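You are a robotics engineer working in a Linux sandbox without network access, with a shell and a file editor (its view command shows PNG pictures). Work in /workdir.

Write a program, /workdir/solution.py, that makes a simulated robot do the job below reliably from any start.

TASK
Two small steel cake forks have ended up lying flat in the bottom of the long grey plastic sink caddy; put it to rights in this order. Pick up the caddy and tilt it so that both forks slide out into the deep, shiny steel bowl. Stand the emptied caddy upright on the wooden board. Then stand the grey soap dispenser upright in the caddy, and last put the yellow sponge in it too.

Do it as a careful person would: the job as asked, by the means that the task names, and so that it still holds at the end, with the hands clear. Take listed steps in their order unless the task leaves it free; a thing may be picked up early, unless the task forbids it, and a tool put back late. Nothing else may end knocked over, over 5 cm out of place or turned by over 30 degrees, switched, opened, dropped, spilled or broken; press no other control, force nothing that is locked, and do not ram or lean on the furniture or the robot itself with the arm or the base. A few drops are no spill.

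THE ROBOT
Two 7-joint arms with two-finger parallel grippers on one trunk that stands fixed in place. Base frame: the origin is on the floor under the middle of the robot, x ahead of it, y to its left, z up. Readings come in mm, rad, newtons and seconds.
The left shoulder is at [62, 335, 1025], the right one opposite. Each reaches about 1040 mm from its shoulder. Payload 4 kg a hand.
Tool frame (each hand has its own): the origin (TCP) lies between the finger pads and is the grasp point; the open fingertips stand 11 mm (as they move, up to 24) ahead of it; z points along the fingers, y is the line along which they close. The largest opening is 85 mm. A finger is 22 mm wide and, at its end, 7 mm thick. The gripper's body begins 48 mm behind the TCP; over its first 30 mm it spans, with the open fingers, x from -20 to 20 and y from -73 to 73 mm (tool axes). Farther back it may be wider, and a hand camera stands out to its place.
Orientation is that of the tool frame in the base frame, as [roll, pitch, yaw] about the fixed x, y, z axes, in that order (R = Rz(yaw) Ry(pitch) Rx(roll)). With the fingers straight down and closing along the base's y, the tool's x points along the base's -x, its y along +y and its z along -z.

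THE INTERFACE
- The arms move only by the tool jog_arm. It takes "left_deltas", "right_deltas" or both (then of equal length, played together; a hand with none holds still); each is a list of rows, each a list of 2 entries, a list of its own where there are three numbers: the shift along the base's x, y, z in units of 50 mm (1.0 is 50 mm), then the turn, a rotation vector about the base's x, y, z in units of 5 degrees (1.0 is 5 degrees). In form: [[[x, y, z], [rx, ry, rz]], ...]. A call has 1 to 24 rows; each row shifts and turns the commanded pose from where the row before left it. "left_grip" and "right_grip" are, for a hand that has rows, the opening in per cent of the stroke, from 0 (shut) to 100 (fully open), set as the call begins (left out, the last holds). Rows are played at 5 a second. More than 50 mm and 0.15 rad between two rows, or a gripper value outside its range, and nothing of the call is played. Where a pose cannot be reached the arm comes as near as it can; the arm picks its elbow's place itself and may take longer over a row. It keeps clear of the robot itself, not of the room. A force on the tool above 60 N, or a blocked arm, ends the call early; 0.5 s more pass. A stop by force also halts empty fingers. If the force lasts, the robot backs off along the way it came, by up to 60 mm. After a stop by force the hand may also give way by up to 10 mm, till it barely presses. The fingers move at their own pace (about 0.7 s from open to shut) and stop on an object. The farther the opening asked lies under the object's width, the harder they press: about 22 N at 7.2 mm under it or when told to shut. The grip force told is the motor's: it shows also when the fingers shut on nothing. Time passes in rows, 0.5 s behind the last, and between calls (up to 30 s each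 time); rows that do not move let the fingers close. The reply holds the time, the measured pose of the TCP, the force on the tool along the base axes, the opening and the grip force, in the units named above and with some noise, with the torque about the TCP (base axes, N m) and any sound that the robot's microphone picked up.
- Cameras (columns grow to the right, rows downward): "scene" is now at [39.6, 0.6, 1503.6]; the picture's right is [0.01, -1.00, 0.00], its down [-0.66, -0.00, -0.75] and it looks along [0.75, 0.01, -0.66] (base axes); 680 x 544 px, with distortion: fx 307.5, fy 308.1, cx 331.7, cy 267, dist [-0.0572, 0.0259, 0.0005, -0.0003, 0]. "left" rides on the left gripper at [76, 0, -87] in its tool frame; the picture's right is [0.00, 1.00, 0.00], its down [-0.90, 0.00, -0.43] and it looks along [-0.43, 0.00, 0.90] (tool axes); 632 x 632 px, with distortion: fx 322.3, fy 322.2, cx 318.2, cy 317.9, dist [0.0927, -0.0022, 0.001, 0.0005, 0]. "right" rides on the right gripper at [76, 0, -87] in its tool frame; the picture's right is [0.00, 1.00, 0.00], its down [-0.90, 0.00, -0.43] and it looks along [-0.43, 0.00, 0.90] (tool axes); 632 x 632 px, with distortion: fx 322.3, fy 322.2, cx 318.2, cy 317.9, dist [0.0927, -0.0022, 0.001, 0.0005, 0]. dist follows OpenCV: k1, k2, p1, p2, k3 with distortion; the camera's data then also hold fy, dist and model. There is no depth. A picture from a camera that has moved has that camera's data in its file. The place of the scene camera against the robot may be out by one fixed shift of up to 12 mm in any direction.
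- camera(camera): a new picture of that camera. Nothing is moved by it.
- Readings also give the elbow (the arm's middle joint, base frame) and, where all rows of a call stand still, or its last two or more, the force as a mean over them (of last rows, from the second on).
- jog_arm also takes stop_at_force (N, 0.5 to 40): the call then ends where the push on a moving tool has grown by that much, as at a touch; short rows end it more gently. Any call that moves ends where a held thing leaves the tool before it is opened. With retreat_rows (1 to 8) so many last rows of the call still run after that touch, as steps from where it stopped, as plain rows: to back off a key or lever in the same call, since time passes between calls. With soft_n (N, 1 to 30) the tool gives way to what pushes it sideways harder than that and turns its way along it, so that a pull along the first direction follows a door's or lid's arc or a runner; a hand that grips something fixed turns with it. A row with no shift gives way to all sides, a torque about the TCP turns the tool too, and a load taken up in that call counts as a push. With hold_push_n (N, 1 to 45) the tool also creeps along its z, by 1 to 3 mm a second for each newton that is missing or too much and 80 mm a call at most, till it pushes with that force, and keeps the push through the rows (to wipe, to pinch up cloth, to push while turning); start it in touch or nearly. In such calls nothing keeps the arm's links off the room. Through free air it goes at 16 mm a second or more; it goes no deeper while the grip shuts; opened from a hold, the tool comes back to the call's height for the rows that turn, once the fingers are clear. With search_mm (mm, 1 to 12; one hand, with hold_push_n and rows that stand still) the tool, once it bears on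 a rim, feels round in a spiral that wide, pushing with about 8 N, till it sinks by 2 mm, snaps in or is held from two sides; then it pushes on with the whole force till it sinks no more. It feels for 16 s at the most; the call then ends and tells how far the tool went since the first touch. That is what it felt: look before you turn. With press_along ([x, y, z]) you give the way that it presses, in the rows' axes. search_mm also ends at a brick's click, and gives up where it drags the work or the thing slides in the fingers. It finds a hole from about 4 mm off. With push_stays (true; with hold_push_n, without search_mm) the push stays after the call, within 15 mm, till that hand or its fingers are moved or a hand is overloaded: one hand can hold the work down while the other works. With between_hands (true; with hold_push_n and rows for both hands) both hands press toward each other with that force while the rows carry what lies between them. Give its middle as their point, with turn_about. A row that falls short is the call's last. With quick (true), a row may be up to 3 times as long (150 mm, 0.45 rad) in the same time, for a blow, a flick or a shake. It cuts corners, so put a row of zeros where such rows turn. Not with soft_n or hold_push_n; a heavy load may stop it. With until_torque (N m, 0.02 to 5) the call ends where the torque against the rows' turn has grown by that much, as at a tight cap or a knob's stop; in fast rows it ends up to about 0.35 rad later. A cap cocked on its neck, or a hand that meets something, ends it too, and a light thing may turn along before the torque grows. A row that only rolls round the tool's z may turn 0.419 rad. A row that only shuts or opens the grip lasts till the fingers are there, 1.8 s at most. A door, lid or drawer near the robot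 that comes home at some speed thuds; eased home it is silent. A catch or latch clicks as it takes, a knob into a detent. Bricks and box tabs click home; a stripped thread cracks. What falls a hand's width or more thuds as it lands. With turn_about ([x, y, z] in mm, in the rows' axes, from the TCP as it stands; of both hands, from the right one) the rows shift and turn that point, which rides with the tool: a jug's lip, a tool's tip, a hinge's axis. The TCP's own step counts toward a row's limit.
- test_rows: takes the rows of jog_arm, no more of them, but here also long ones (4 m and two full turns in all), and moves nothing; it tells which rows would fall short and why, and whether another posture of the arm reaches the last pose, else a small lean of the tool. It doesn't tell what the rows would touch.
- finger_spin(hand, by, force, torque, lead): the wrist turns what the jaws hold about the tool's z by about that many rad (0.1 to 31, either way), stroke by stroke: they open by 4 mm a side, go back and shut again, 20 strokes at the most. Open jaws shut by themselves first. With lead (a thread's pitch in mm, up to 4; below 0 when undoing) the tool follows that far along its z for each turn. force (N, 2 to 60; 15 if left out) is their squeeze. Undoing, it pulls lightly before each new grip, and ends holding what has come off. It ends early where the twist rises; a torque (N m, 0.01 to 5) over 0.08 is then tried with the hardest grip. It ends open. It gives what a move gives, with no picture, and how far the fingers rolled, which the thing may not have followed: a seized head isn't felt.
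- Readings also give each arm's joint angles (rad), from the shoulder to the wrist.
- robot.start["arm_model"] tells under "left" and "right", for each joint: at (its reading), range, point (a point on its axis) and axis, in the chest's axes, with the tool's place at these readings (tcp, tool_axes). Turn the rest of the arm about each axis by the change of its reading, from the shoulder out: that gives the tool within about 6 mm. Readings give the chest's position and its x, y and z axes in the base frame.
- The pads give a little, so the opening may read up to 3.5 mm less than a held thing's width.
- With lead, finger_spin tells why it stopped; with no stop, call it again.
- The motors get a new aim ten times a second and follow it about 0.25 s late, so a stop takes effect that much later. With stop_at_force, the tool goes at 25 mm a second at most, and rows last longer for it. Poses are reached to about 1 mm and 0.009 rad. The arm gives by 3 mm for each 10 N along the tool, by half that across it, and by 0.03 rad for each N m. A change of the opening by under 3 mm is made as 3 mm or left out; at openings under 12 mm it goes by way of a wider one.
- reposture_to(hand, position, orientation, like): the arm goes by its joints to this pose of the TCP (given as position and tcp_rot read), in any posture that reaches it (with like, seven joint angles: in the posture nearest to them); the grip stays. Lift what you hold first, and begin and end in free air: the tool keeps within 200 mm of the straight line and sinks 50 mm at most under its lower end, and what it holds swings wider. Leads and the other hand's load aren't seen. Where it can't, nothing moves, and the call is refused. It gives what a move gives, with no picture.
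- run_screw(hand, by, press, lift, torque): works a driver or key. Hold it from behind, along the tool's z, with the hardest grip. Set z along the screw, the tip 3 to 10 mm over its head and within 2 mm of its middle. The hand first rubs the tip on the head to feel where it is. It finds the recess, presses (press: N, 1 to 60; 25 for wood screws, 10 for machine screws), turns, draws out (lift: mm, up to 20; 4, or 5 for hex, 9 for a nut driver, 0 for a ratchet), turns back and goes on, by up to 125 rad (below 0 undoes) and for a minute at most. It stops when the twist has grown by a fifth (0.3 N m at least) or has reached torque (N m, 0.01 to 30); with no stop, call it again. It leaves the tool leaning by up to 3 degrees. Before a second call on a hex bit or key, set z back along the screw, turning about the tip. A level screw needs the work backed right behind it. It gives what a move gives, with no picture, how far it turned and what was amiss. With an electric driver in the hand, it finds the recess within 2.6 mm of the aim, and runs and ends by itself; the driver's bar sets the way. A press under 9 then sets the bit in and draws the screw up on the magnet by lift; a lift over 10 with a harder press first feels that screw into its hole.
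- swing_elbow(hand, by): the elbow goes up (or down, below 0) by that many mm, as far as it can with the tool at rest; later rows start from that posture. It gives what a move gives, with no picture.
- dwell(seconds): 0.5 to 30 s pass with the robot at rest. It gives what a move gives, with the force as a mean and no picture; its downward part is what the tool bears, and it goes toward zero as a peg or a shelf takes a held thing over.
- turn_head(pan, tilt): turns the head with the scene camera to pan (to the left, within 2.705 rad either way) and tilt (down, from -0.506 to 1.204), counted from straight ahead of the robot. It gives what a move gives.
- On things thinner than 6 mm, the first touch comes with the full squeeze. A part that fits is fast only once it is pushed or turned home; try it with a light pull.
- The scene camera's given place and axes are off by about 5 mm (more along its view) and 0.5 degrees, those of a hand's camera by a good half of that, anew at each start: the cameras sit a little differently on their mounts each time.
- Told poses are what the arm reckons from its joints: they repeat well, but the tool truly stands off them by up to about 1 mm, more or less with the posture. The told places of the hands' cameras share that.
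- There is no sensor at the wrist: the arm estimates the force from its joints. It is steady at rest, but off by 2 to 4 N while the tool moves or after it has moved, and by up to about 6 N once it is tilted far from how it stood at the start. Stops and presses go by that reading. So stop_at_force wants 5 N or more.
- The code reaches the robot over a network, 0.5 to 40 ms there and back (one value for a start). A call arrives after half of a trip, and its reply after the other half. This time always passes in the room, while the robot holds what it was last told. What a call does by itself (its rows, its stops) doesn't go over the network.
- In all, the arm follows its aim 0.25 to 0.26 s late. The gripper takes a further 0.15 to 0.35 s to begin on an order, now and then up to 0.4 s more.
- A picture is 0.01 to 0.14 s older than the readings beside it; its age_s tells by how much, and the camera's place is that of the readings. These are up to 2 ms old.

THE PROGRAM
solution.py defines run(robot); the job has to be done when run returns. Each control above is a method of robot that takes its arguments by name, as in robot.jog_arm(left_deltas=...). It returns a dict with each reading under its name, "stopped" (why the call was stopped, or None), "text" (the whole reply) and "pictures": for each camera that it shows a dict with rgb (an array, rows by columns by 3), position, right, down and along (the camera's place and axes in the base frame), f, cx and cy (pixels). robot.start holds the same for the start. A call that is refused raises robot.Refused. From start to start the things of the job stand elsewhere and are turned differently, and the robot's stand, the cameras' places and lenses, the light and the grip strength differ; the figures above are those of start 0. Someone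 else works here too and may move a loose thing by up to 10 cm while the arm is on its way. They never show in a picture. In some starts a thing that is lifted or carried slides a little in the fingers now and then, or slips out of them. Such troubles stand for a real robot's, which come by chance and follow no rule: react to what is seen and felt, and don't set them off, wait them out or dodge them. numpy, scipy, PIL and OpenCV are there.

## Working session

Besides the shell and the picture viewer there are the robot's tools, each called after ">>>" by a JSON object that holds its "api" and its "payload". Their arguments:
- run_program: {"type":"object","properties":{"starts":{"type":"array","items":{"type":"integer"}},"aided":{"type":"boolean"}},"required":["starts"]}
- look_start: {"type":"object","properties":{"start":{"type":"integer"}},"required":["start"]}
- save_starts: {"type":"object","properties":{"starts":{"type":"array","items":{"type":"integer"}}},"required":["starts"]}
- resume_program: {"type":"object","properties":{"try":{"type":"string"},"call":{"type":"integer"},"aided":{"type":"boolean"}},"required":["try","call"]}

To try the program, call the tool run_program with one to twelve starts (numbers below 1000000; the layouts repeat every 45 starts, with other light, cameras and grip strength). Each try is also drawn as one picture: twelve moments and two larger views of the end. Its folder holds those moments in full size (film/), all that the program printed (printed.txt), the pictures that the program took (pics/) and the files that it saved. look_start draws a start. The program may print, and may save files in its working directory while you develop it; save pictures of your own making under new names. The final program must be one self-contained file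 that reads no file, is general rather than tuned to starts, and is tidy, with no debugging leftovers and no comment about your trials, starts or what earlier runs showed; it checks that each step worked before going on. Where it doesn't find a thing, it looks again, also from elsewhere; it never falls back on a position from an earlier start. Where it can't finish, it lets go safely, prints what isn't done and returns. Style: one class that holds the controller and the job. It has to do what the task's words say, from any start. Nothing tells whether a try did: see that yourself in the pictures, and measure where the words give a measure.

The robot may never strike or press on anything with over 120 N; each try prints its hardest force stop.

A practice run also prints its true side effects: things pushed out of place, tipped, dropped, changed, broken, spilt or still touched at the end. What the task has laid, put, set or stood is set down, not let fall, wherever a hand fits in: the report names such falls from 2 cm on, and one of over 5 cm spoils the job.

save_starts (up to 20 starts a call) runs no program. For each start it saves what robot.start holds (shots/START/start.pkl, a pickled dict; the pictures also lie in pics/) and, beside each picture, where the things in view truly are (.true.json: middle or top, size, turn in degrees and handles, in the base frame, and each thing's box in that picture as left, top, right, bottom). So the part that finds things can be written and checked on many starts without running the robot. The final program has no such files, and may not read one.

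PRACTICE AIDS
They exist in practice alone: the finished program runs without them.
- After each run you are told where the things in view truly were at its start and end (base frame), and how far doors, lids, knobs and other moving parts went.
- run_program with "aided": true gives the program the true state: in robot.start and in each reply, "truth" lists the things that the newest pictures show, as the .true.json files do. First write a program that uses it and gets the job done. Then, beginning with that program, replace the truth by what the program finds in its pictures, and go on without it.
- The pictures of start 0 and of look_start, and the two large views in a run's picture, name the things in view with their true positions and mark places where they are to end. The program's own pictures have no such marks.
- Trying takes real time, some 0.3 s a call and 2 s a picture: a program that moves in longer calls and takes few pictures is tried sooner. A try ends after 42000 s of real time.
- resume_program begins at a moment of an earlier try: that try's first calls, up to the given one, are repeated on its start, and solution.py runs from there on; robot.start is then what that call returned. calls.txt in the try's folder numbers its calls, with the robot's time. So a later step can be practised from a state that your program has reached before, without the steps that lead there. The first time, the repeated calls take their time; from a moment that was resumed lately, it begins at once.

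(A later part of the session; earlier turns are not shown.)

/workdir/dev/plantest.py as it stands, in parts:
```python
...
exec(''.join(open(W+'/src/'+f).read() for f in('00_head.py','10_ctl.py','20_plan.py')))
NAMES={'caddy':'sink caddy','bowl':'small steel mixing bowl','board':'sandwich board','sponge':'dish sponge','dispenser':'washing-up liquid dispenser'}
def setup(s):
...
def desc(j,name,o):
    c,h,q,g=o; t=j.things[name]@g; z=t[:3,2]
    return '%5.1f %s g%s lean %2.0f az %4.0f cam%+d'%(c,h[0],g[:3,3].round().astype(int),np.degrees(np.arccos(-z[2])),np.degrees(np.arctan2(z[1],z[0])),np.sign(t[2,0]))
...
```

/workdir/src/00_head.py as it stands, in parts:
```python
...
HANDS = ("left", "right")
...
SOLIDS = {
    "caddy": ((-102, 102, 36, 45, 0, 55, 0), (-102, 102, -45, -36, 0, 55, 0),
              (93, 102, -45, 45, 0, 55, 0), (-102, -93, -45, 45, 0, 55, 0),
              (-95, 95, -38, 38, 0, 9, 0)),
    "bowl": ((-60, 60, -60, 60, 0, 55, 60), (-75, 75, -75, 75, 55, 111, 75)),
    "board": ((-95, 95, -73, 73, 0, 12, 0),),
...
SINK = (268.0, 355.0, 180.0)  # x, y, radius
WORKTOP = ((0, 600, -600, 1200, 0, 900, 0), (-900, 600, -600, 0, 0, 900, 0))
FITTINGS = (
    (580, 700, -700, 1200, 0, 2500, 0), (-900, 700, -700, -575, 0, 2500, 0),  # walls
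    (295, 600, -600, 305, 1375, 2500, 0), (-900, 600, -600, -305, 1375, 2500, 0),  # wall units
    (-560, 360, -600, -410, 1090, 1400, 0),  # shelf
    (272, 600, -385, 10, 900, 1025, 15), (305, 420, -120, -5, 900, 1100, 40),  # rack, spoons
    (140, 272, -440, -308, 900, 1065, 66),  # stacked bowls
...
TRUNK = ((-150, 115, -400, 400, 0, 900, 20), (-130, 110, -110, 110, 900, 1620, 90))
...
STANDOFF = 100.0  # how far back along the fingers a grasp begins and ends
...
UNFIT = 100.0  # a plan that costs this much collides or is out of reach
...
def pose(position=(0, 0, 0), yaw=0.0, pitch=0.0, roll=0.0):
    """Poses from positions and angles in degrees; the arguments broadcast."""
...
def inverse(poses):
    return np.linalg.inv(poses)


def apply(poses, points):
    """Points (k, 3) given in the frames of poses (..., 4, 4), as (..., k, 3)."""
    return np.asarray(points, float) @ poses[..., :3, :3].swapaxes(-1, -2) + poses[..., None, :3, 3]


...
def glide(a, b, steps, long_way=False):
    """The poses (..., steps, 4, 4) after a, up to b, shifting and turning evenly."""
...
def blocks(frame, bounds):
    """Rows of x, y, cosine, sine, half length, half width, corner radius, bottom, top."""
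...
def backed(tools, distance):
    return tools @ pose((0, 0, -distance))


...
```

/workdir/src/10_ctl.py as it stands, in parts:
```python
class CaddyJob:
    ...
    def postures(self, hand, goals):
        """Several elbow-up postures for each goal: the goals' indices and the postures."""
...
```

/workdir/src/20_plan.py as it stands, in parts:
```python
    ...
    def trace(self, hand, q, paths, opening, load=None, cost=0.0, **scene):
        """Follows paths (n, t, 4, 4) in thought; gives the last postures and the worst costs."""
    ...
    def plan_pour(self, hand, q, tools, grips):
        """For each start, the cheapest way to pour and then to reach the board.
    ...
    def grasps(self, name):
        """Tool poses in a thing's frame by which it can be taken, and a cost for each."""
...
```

View /workdir/pics/z.png

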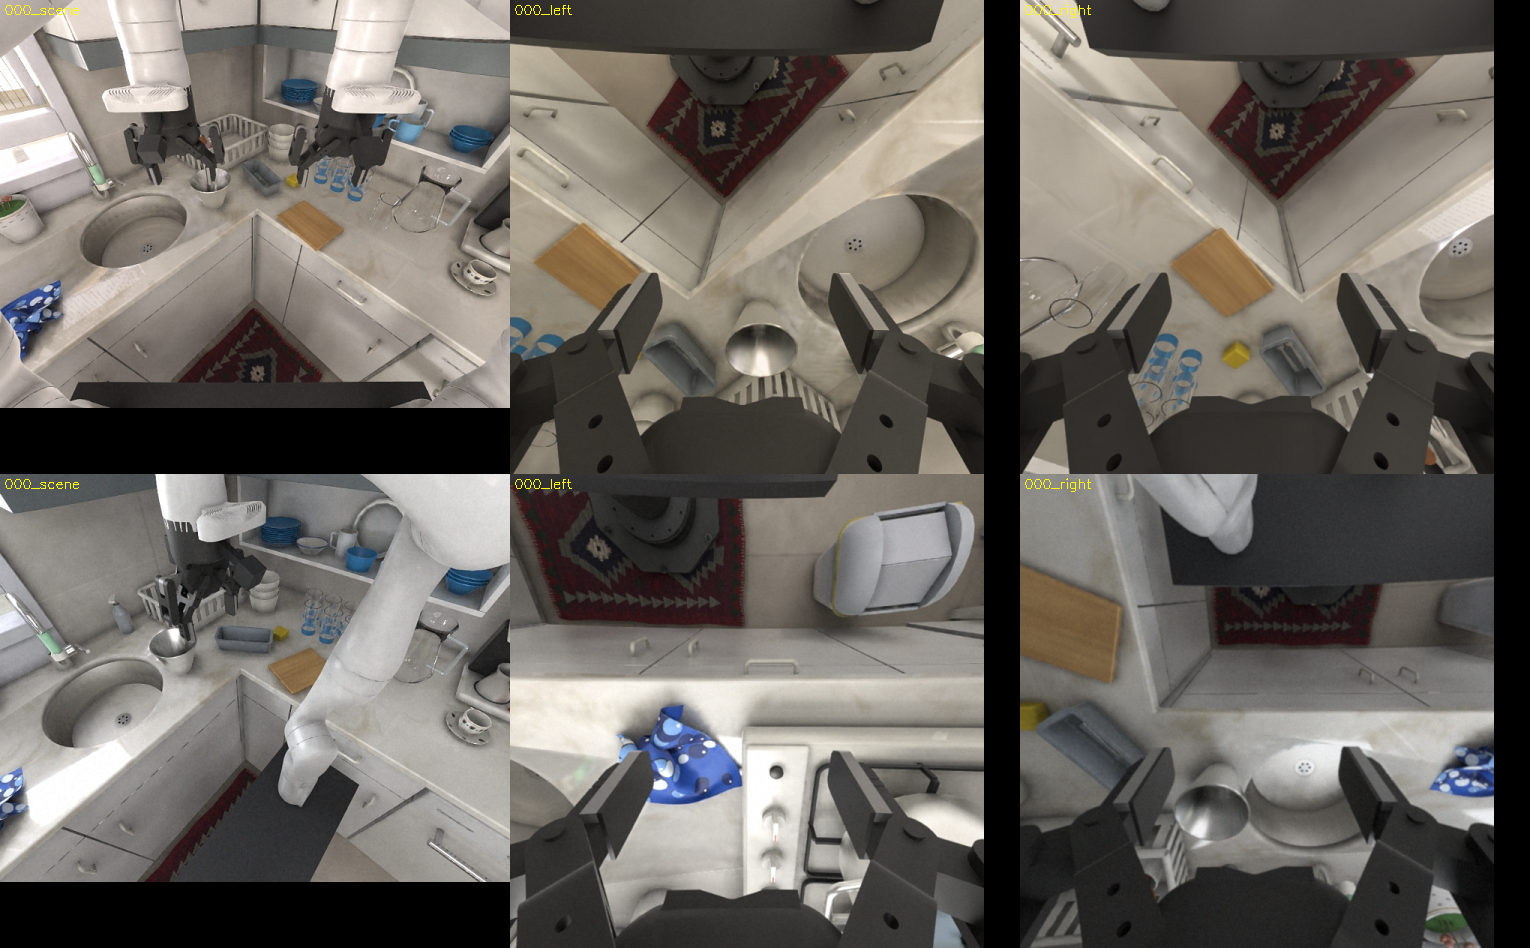

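```bash
cd /workdir; export OMP_NUM_THREADS=1; cat > dev/topview.py <<'E'
from plantest import *
ims=[]
for s in map(int,sys.argv[1:]):
    j=setup(s); im=np.full((560,560,3),255,np.uint8)
    f=lambda p:(int(280-(p[1]+150)*.42),int(520-p[0]*.42))
    def draw(B,c):
        for x,y,co,si,l,w,r,b,t in B:
            if b>1300: continue
            a=np.linspace(0,2*np.pi,40,endpoint=False)+.01
            P=np.c_[np.sign(np.cos(a))*(l-r)+r*np.cos(a),np.sign(np.sin(a))*(w-r)+r*np.sin(a)]@np.array([[co,si],[-si,co]])+(x,y)
            cv2.polylines(im,[np.array([f(p) for p in P])],True,c)
    draw(blocks(j.room,WORKTOP),(180,180,180)); draw(blocks(j.room,FITTINGS),(0,0,0)); draw(blocks(pose(),TRUNK),(0,0,0))
    cv2.circle(im,f(apply(j.room,[(*SINK[:2],0)])[0]),int(180*.42),(150,150,150))
    for k,p in j.things.items(): draw(blocks(p,SOLIDS[k]),{'caddy':(200,0,0),'bowl':(0,150,0),'board':(0,120,255),'sponge':(0,200,200),'dispenser':(0,0,255)}[k])
    for h in HANDS: cv2.circle(im,f(j.arms[h]['points'][1]),5,(0,0,255),-1)
    cv2.putText(im,str(s),(5,20),0,.7,(0,0,0)); ims.append(im)
while len(ims)%3: ims.append(ims[0]*0)
cv2.imwrite(W+'/pics/z.png',np.vstack([np.hstack(ims[i:i+3]) for i in range(0,len(ims),3)]))
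E
cd dev; python3 topview.py 8 19 30 0 12 16; python3 plantest.py $(seq 0 34)
```

```text
 0  7  12.7 l g[98  0 43] lean 40 az  -60 cam+1 | 23  10.3 l g[ 0  0 72] lean 60 az   21 cam+1 |  0 NONE 2s
 1 12   8.4 r g[-55 -41  43] lean 15 az -102 cam+1 | 24  11.3 r g[ 0  0 72] lean 70 az   -1 cam+1 |  0 NONE 2s
 2 11  17.2 l g[98  0 43] lean 30 az  -42 cam+1 | 24   8.7 l g[ 0  0 72] lean 60 az   37 cam+1 |  3  20.9 r g[ 0  0 29] lean 38 az  -45 cam+1 2s
 3 19   5.0 r g[ 55 -41  43] lean 15 az  -71 cam+1 | 20  11.7 r g[ 0  0 72] lean 60 az   28 cam+1 |  0 NONE 2s
 4 16   6.9 r g[-55 -41  43] lean 15 az -107 cam+1 | 21  15.1 r g[ 0  0 72] lean 60 az   44 cam+1 |  8  21.8 r g[ 0  0 29] lean 25 az  -90 cam-1 2s
 5  3  12.8 r g[98  0 49] lean 50 az   32 cam+1 | 23  11.9 l g[ 0  0 72] lean 70 az  -28 cam+1 |  0 NONE 1s
 6 17   8.3 r g[ 55 -41  43] lean 30 az   12 cam+1 | 17  12.4 r g[ 0  0 72] lean 60 az    9 cam+1 | 12  19.8 r g[ 0  0 29] lean 25 az  -90 cam-1 2s
 7  6  14.8 l g[98  0 43] lean 40 az  -53 cam+1 | 24  12.4 l g[ 0  0 72] lean 60 az  -20 cam+1 |  4  22.9 r g[ 0  0 29] lean 38 az  -45 cam+1 2s
 8  0 NONE | 24  10.6 l g[ 0  0 72] lean 60 az   26 cam+1 |  0 NONE 1s
 9 16  12.9 r g[98  0 49] lean 50 az   56 cam+1 | 24  10.0 l g[ 0  0 72] lean 60 az   17 cam+1 |  0 NONE 2s
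10  6  16.1 r g[98  0 49] lean 50 az   54 cam+1 | 20   9.4 l g[ 0  0 72] lean 60 az   40 cam+1 |  0 NONE 1s
11  3  15.5 l g[-98   0  43] lean 30 az  -45 cam+1 | 24  10.4 l g[ 0  0 72] lean 60 az   22 cam+1 |  3  18.3 r g[ 0  0 29] lean 38 az  -45 cam+1 2s
12 17  14.3 l g[-98   0  43] lean 40 az  -40 cam+1 | 23  10.3 l g[ 0  0 72] lean 70 az   -6 cam+1 |  3  17.3 r g[ 0  0 29] lean 38 az  -45 cam+1 2s
13 15  13.4 l g[-98   0  43] lean 40 az  -33 cam+1 | 21  10.4 l g[ 0  0 72] lean 60 az   62 cam+1 |  4  17.5 r g[ 0  0 29] lean 38 az  -45 cam+1 2s
14 10   4.9 r g[-55 -41  43] lean 15 az -116 cam+1 | 24  10.8 r g[ 0  0 72] lean 60 az  -26 cam+1 | 10  21.8 r g[ 0  0 29] lean 25 az  -90 cam-1 2s
15  4  25.6 r g[98  0 49] lean 50 az   32 cam+1 | 23  10.6 l g[ 0  0 72] lean 60 az   59 cam+1 |  3  18.4 r g[ 0  0 29] lean 38 az  -45 cam+1 1s
16 18   5.6 r g[-55  41  43] lean 30 az   32 cam+1 | 24  11.2 r g[ 0  0 72] lean 60 az  -21 cam+1 | 12  17.1 r g[ 0  0 29] lean 38 az  -90 cam+1 2s
17 16   5.9 r g[ 55 -41  43] lean 15 az  -76 cam+1 | 22  11.0 r g[ 0  0 72] lean 70 az  -28 cam+1 | 13  16.8 r g[ 0  0 29] lean 38 az  -90 cam+1 2s
18 11  16.2 r g[-98   0  43] lean 40 az   49 cam+1 | 24  10.5 l g[ 0  0 72] lean 60 az   23 cam+1 |  0 NONE 1s
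19  6  16.5 r g[-98   0  49] lean 50 az   47 cam+1 |  0 NONE |  0 NONE 1s
20 11  13.3 l g[98  0 49] lean 50 az  -42 cam+1 | 22  10.3 l g[ 0  0 72] lean 70 az  -17 cam+1 |  0 NONE 2s
21  6  14.1 r g[98  0 49] lean 50 az   38 cam+1 | 24  10.3 l g[ 0  0 72] lean 60 az   17 cam+1 |  0 NONE 1s
22 16  12.0 r g[55 41 49] lean 50 az  -92 cam+1 | 21  10.8 r g[ 0  0 72] lean 50 az    6 cam+1 | 15  16.6 r g[ 0  0 29] lean 38 az  -90 cam+1 2s
23 11  13.9 l g[98  0 43] lean 40 az  -42 cam+1 | 24   9.2 l g[ 0  0 72] lean 60 az   32 cam+1 |  0 NONE 2s
24 21   5.3 r g[ 55 -41  43] lean 15 az  -49 cam+1 | 23  11.7 r g[ 0  0 72] lean 60 az  -23 cam+1 |  5  20.6 r g[ 0  0 29] lean 25 az  -90 cam-1 2s
25 15   8.7 r g[-55 -41  43] lean 15 az  -12 cam+1 | 30  10.8 r g[ 0  0 72] lean 60 az  -72 cam+1 |  9  23.9 r g[ 0  0 29] lean 25 az  -90 cam-1 2s
26 13  12.2 l g[98  0 43] lean 40 az  -39 cam+1 | 24   9.3 l g[ 0  0 72] lean 60 az   30 cam+1 |  3  17.1 r g[ 0  0 29] lean 38 az  -45 cam+1 2s
27 18  12.5 r g[98  0 43] lean 40 az   47 cam+1 | 17  15.0 l g[ 0  0 72] lean 70 az  -44 cam+1 |  0 NONE 2s
28  9  14.4 l g[-98   0  43] lean 30 az  -47 cam+1 | 23   9.2 l g[ 0  0 72] lean 60 az   33 cam+1 |  0 NONE 2s
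29 17   5.3 r g[-55  41  43] lean 30 az   18 cam+1 | 23  11.4 r g[ 0  0 72] lean 60 az   30 cam+1 |  4  27.8 r g[ 0  0 29] lean 25 az  -90 cam-1 2s
30 16   7.4 r g[-55  41  43] lean 15 az   -3 cam+1 |  0 NONE | 13  18.9 r g[ 0  0 29] lean 38 az  -90 cam+1 1s
31 20   4.7 r g[-55  41  43] lean 30 az  -84 cam+1 | 24  13.3 r g[ 0  0 72] lean 50 az   -0 cam+1 |  0 NONE 2s
32 13  12.9 r g[-55 -41  43] lean 15 az  -12 cam+1 | 16  15.4 r g[ 0  0 72] lean 60 az  -16 cam+1 |  3  27.0 r g[ 0  0 29] lean 25 az  -90 cam+1 2s
33  6  18.1 r g[-98   0  43] lean 40 az    9 cam+1 | 23  10.4 l g[ 0  0 72] lean 60 az   34 cam+1 |  0 NONE 1s
34  8  14.2 r g[55 41 43] lean 15 az  -11 cam+1 | 18  11.5 r g[ 0  0 72] lean 50 az   -0 cam+1 |  7  26.1 r g[ 0  0 29] lean 25 az  -90 cam-1 2s
```

View /workdir/pics/z.png

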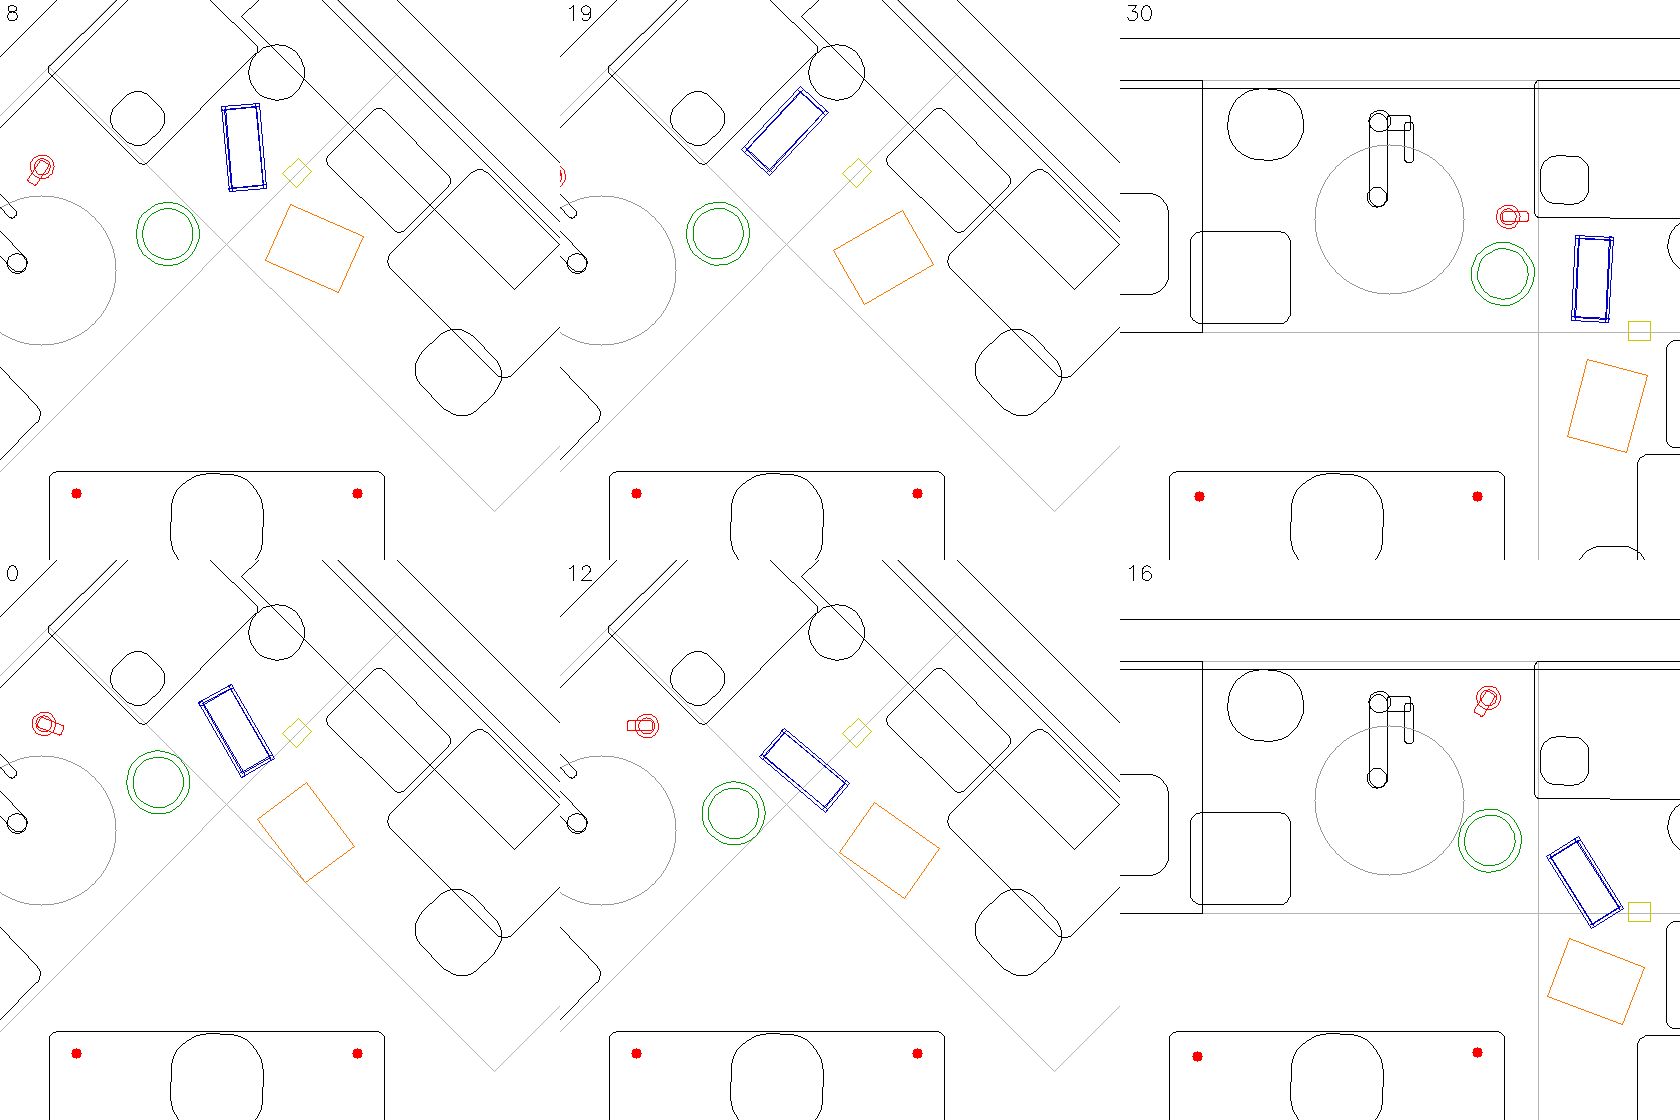

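```bash
cd /workdir/dev; export OMP_NUM_THREADS=1; cat > dbg1.py <<'E'
from plantest import *
for s in map(int,sys.argv[1:]):
    j=setup(s); G,L=j.grasps('caddy'); print('start',s, j.arms['right']['range'].round(2).tolist())
    for hand in HANDS:
        tools=j.things['caddy']@G
        index,first=j.postures(hand,backed(tools,STANDOFF)); tools=tools[index]
        q,cost=j.trace(hand,first,glide(backed(tools,STANDOFF),tools,5),28,near=('caddy',))
        for g in np.unique(index):
            k=np.flatnonzero(index==g); k=k[np.argsort(cost[k])[:3]]
            if g>=len(G)//2: continue
            line='%s %s'%(desc(j,'caddy',(cost[k[0]],hand,None,G[g])),q[k[0]].round(1))
            if cost[k[0]]<UNFIT:
                grips=inverse(G[[g]*len(k)]); grips=grips@pose(yaw=180*(G[g][0,3]>0))
                c,p,h=j.plan_pour(hand,q[k],tools[k],grips); line+=' pour %s %s'%(c.round(),h)
            print(line)
E
python3 dbg1.py 0 8
```

```text
start 0 [[-3.05, 3.05], [-2.2, 2.2], [-3.05, 3.05], [0.03, 2.53], [-3.05, 3.05], [-2.04, 2.04], [-3.05, 3.05]]
  3.0 l g[ 55 -41  49] lean 50 az   30 cam+1 [ 0.8  1.2  0.2  0.6 -2.5 -1.2  1.7] pour [305. 205. 205.] [135. 135. 120.]
  7.7 l g[ 55 -41  49] lean 50 az   30 cam-1 [0.8 1.2 0.  0.5 0.9 1.3 1.6] pour [205. 205. 205.] [120. 120. 120.]
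  0.0 r g[55 41 43] lean 30 az   30 cam+1 [ 0.1  0.9 -0.4  0.9  0.3  0.8  0.1] pour [407. 408. 316.] [105. 285. 270.]
  0.0 r g[55 41 43] lean 30 az   30 cam-1 [-0.   1.  -0.8  0.9 -2.5 -0.9 -0. ] pour [409. 316. 305.] [300. 270. 195.]
  0.1 r g[55 41 43] lean 40 az   30 cam+1 [-0.   0.9 -0.4  1.2  0.2  0.5  0.2] pour [209. 208. 215.] [300. 270. 270.]
  0.2 r g[55 41 43] lean 40 az   30 cam-1 [ 0.2  0.8 -0.   1.2 -0.4  0.5 -2.5] pour [209. 324. 205.] [150. 270. 270.]
  0.0 r g[55 41 49] lean 50 az   30 cam+1 [-0.1  0.8 -0.5  1.4  0.1  0.1  0.3] pour [205. 205. 307.] [150. 150. 105.]
  6.1 r g[55 41 49] lean 50 az   30 cam-1 [-0.   0.8 -0.4  1.4 -0.3  0.1 -2.5] pour [205. 205. 205.] [150. 270. 150.]
  8.2 r g[ 55 -41  43] lean 15 az   30 cam+1 [ 0.5  1.1  0.4  0.5 -0.4  1.4  0.3] pour [700. 694. 701.] [120. 150. 135.]
  8.0 r g[ 55 -41  43] lean 15 az   30 cam-1 [ 0.5  1.1  0.7  0.5  2.5 -1.4  0.3] pour [684. 651. 697.] [105. 150. 105.]
  0.0 r g[ 55 -41  43] lean 30 az   30 cam+1 [ 0.4  0.8  0.1  1.1 -0.2  0.7  0.3] pour [311. 310. 310.] [150. 135. 135.]
  0.0 r g[ 55 -41  43] lean 30 az   30 cam-1 [ 0.1  0.9 -0.7  1.  -2.5 -0.8 -0.2] pour [312. 314. 312.] [105. 150. 270.]
  0.0 r g[ 55 -41  43] lean 40 az   30 cam+1 [ 0.3  0.8  0.   1.3 -0.3  0.4  0.4] pour [206. 205. 205.] [150. 150. 150.]
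  0.0 r g[ 55 -41  43] lean 40 az   30 cam-1 [-0.   0.9 -0.7  1.3 -2.3 -0.5 -0.4] pour [209. 206. 205.] [105. 150. 270.]
  0.0 r g[ 55 -41  49] lean 50 az   30 cam+1 [ 0.2  0.7 -0.2  1.5 -0.2  0.1  0.5] pour [205. 205. 205.] [150. 150. 150.]
  4.6 r g[ 55 -41  49] lean 50 az   30 cam-1 [ 0.7  0.8  0.6  1.5  1.5 -0.5  1.5] pour [205. 205. 205.] [270. 150. 150.]
start 8 [[-3.05, 3.05], [-2.2, 2.2], [-3.05, 3.05], [0.03, 2.53], [-3.05, 3.05], [-2.04, 2.04], [-3.05, 3.05]]
  9.5 l g[-55 -41  49] lean 50 az    5 cam+1 [ 0.8  1.2  0.4  0.4  0.3  0.9 -1. ] pour [205. 205. 407.] [120. 105. 240.]
 12.5 l g[-55 -41  49] lean 50 az    5 cam-1 [0.8 1.2 0.3 0.4 0.4 0.9 2.2] pour [205. 205. 205.] [105. 105. 105.]
  0.6 l g[-55  41  43] lean 40 az    5 cam+1 [ 0.7  1.1  0.3  0.6  0.2  0.9 -0.8] pour [205. 205. 205.] [120. 120. 120.]
  0.6 l g[-55  41  43] lean 40 az    5 cam-1 [0.7 1.1 0.3 0.6 0.2 0.9 2.4] pour [205. 205. 205.] [120. 120. 120.]
  0.2 l g[-55  41  49] lean 50 az    5 cam+1 [ 0.8  1.   0.4  0.9  0.4  0.6 -1. ] pour [205. 205. 209.] [135. 135. 240.]
  2.2 l g[-55  41  49] lean 50 az    5 cam-1 [0.8 1.  0.4 0.9 0.4 0.6 2.1] pour [205. 205. 205.] [135. 135. 135.]
  0.4 r g[-55 -41  43] lean 30 az    5 cam+1 [ 0.3  1.   0.1  0.8  0.1  0.9 -0.3] pour [210. 209. 212.] [240. 240. 240.]
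  0.4 r g[-55 -41  43] lean 30 az    5 cam-1 [ 0.6  1.   0.8  0.8  2.5 -1.   0. ] pour [213. 305. 205.] [240. 240. 240.]
  0.6 r g[-55 -41  43] lean 40 az    5 cam+1 [ 0.4  0.9  0.1  1.1  0.1  0.5 -0.3] pour [205. 205. 205.] [240. 240. 240.]
  0.6 r g[-55 -41  43] lean 40 az    5 cam-1 [ 0.3  0.9 -0.2  1.1  0.6  0.6  2.5] pour [205. 211. 205.] [240. 240. 240.]
  0.2 r g[-55 -41  49] lean 50 az    5 cam+1 [ 0.5  0.8  0.3  1.3  0.1  0.2 -0.4] pour [205. 205. 205.] [135. 135. 135.]
  3.3 r g[-55 -41  49] lean 50 az    5 cam-1 [ 0.1  0.9 -0.6  1.3 -1.6 -0.6 -1.3] pour [205. 206. 205.] [135. 270. 255.]
  0.7 r g[-55  41  43] lean 30 az    5 cam+1 [ 0.6  1.1  0.5  0.6 -0.3  1.  -0.2] pour [408. 408. 408.] [240. 240. 240.]
  0.9 r g[-55  41  43] lean 30 az    5 cam-1 [ 0.4  1.1 -0.3  0.6  0.5  1.   2.6] pour [316. 407. 315.] [240. 240. 240.]
  0.0 r g[-55  41  43] lean 40 az    5 cam+1 [ 0.3  1.  -0.4  0.9 -2.3 -0.7  2.3] pour [305. 211. 208.] [210. 240. 240.]
  0.0 r g[-55  41  43] lean 40 az    5 cam-1 [ 0.2  1.  -0.6  0.9 -2.  -0.8 -0.9] pour [214. 212. 208.] [240. 240. 240.]
  0.2 r g[-55  41  49] lean 50 az    5 cam+1 [ 0.7  0.9  0.5  1.2 -0.2  0.3 -0.3] pour [205. 205. 205.] [135. 135. 135.]
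  2.2 r g[-55  41  49] lean 50 az    5 cam-1 [0.6 0.9 0.3 1.2 0.3 0.3 2.5] pour [305. 208. 208.] [180. 255. 255.]
```

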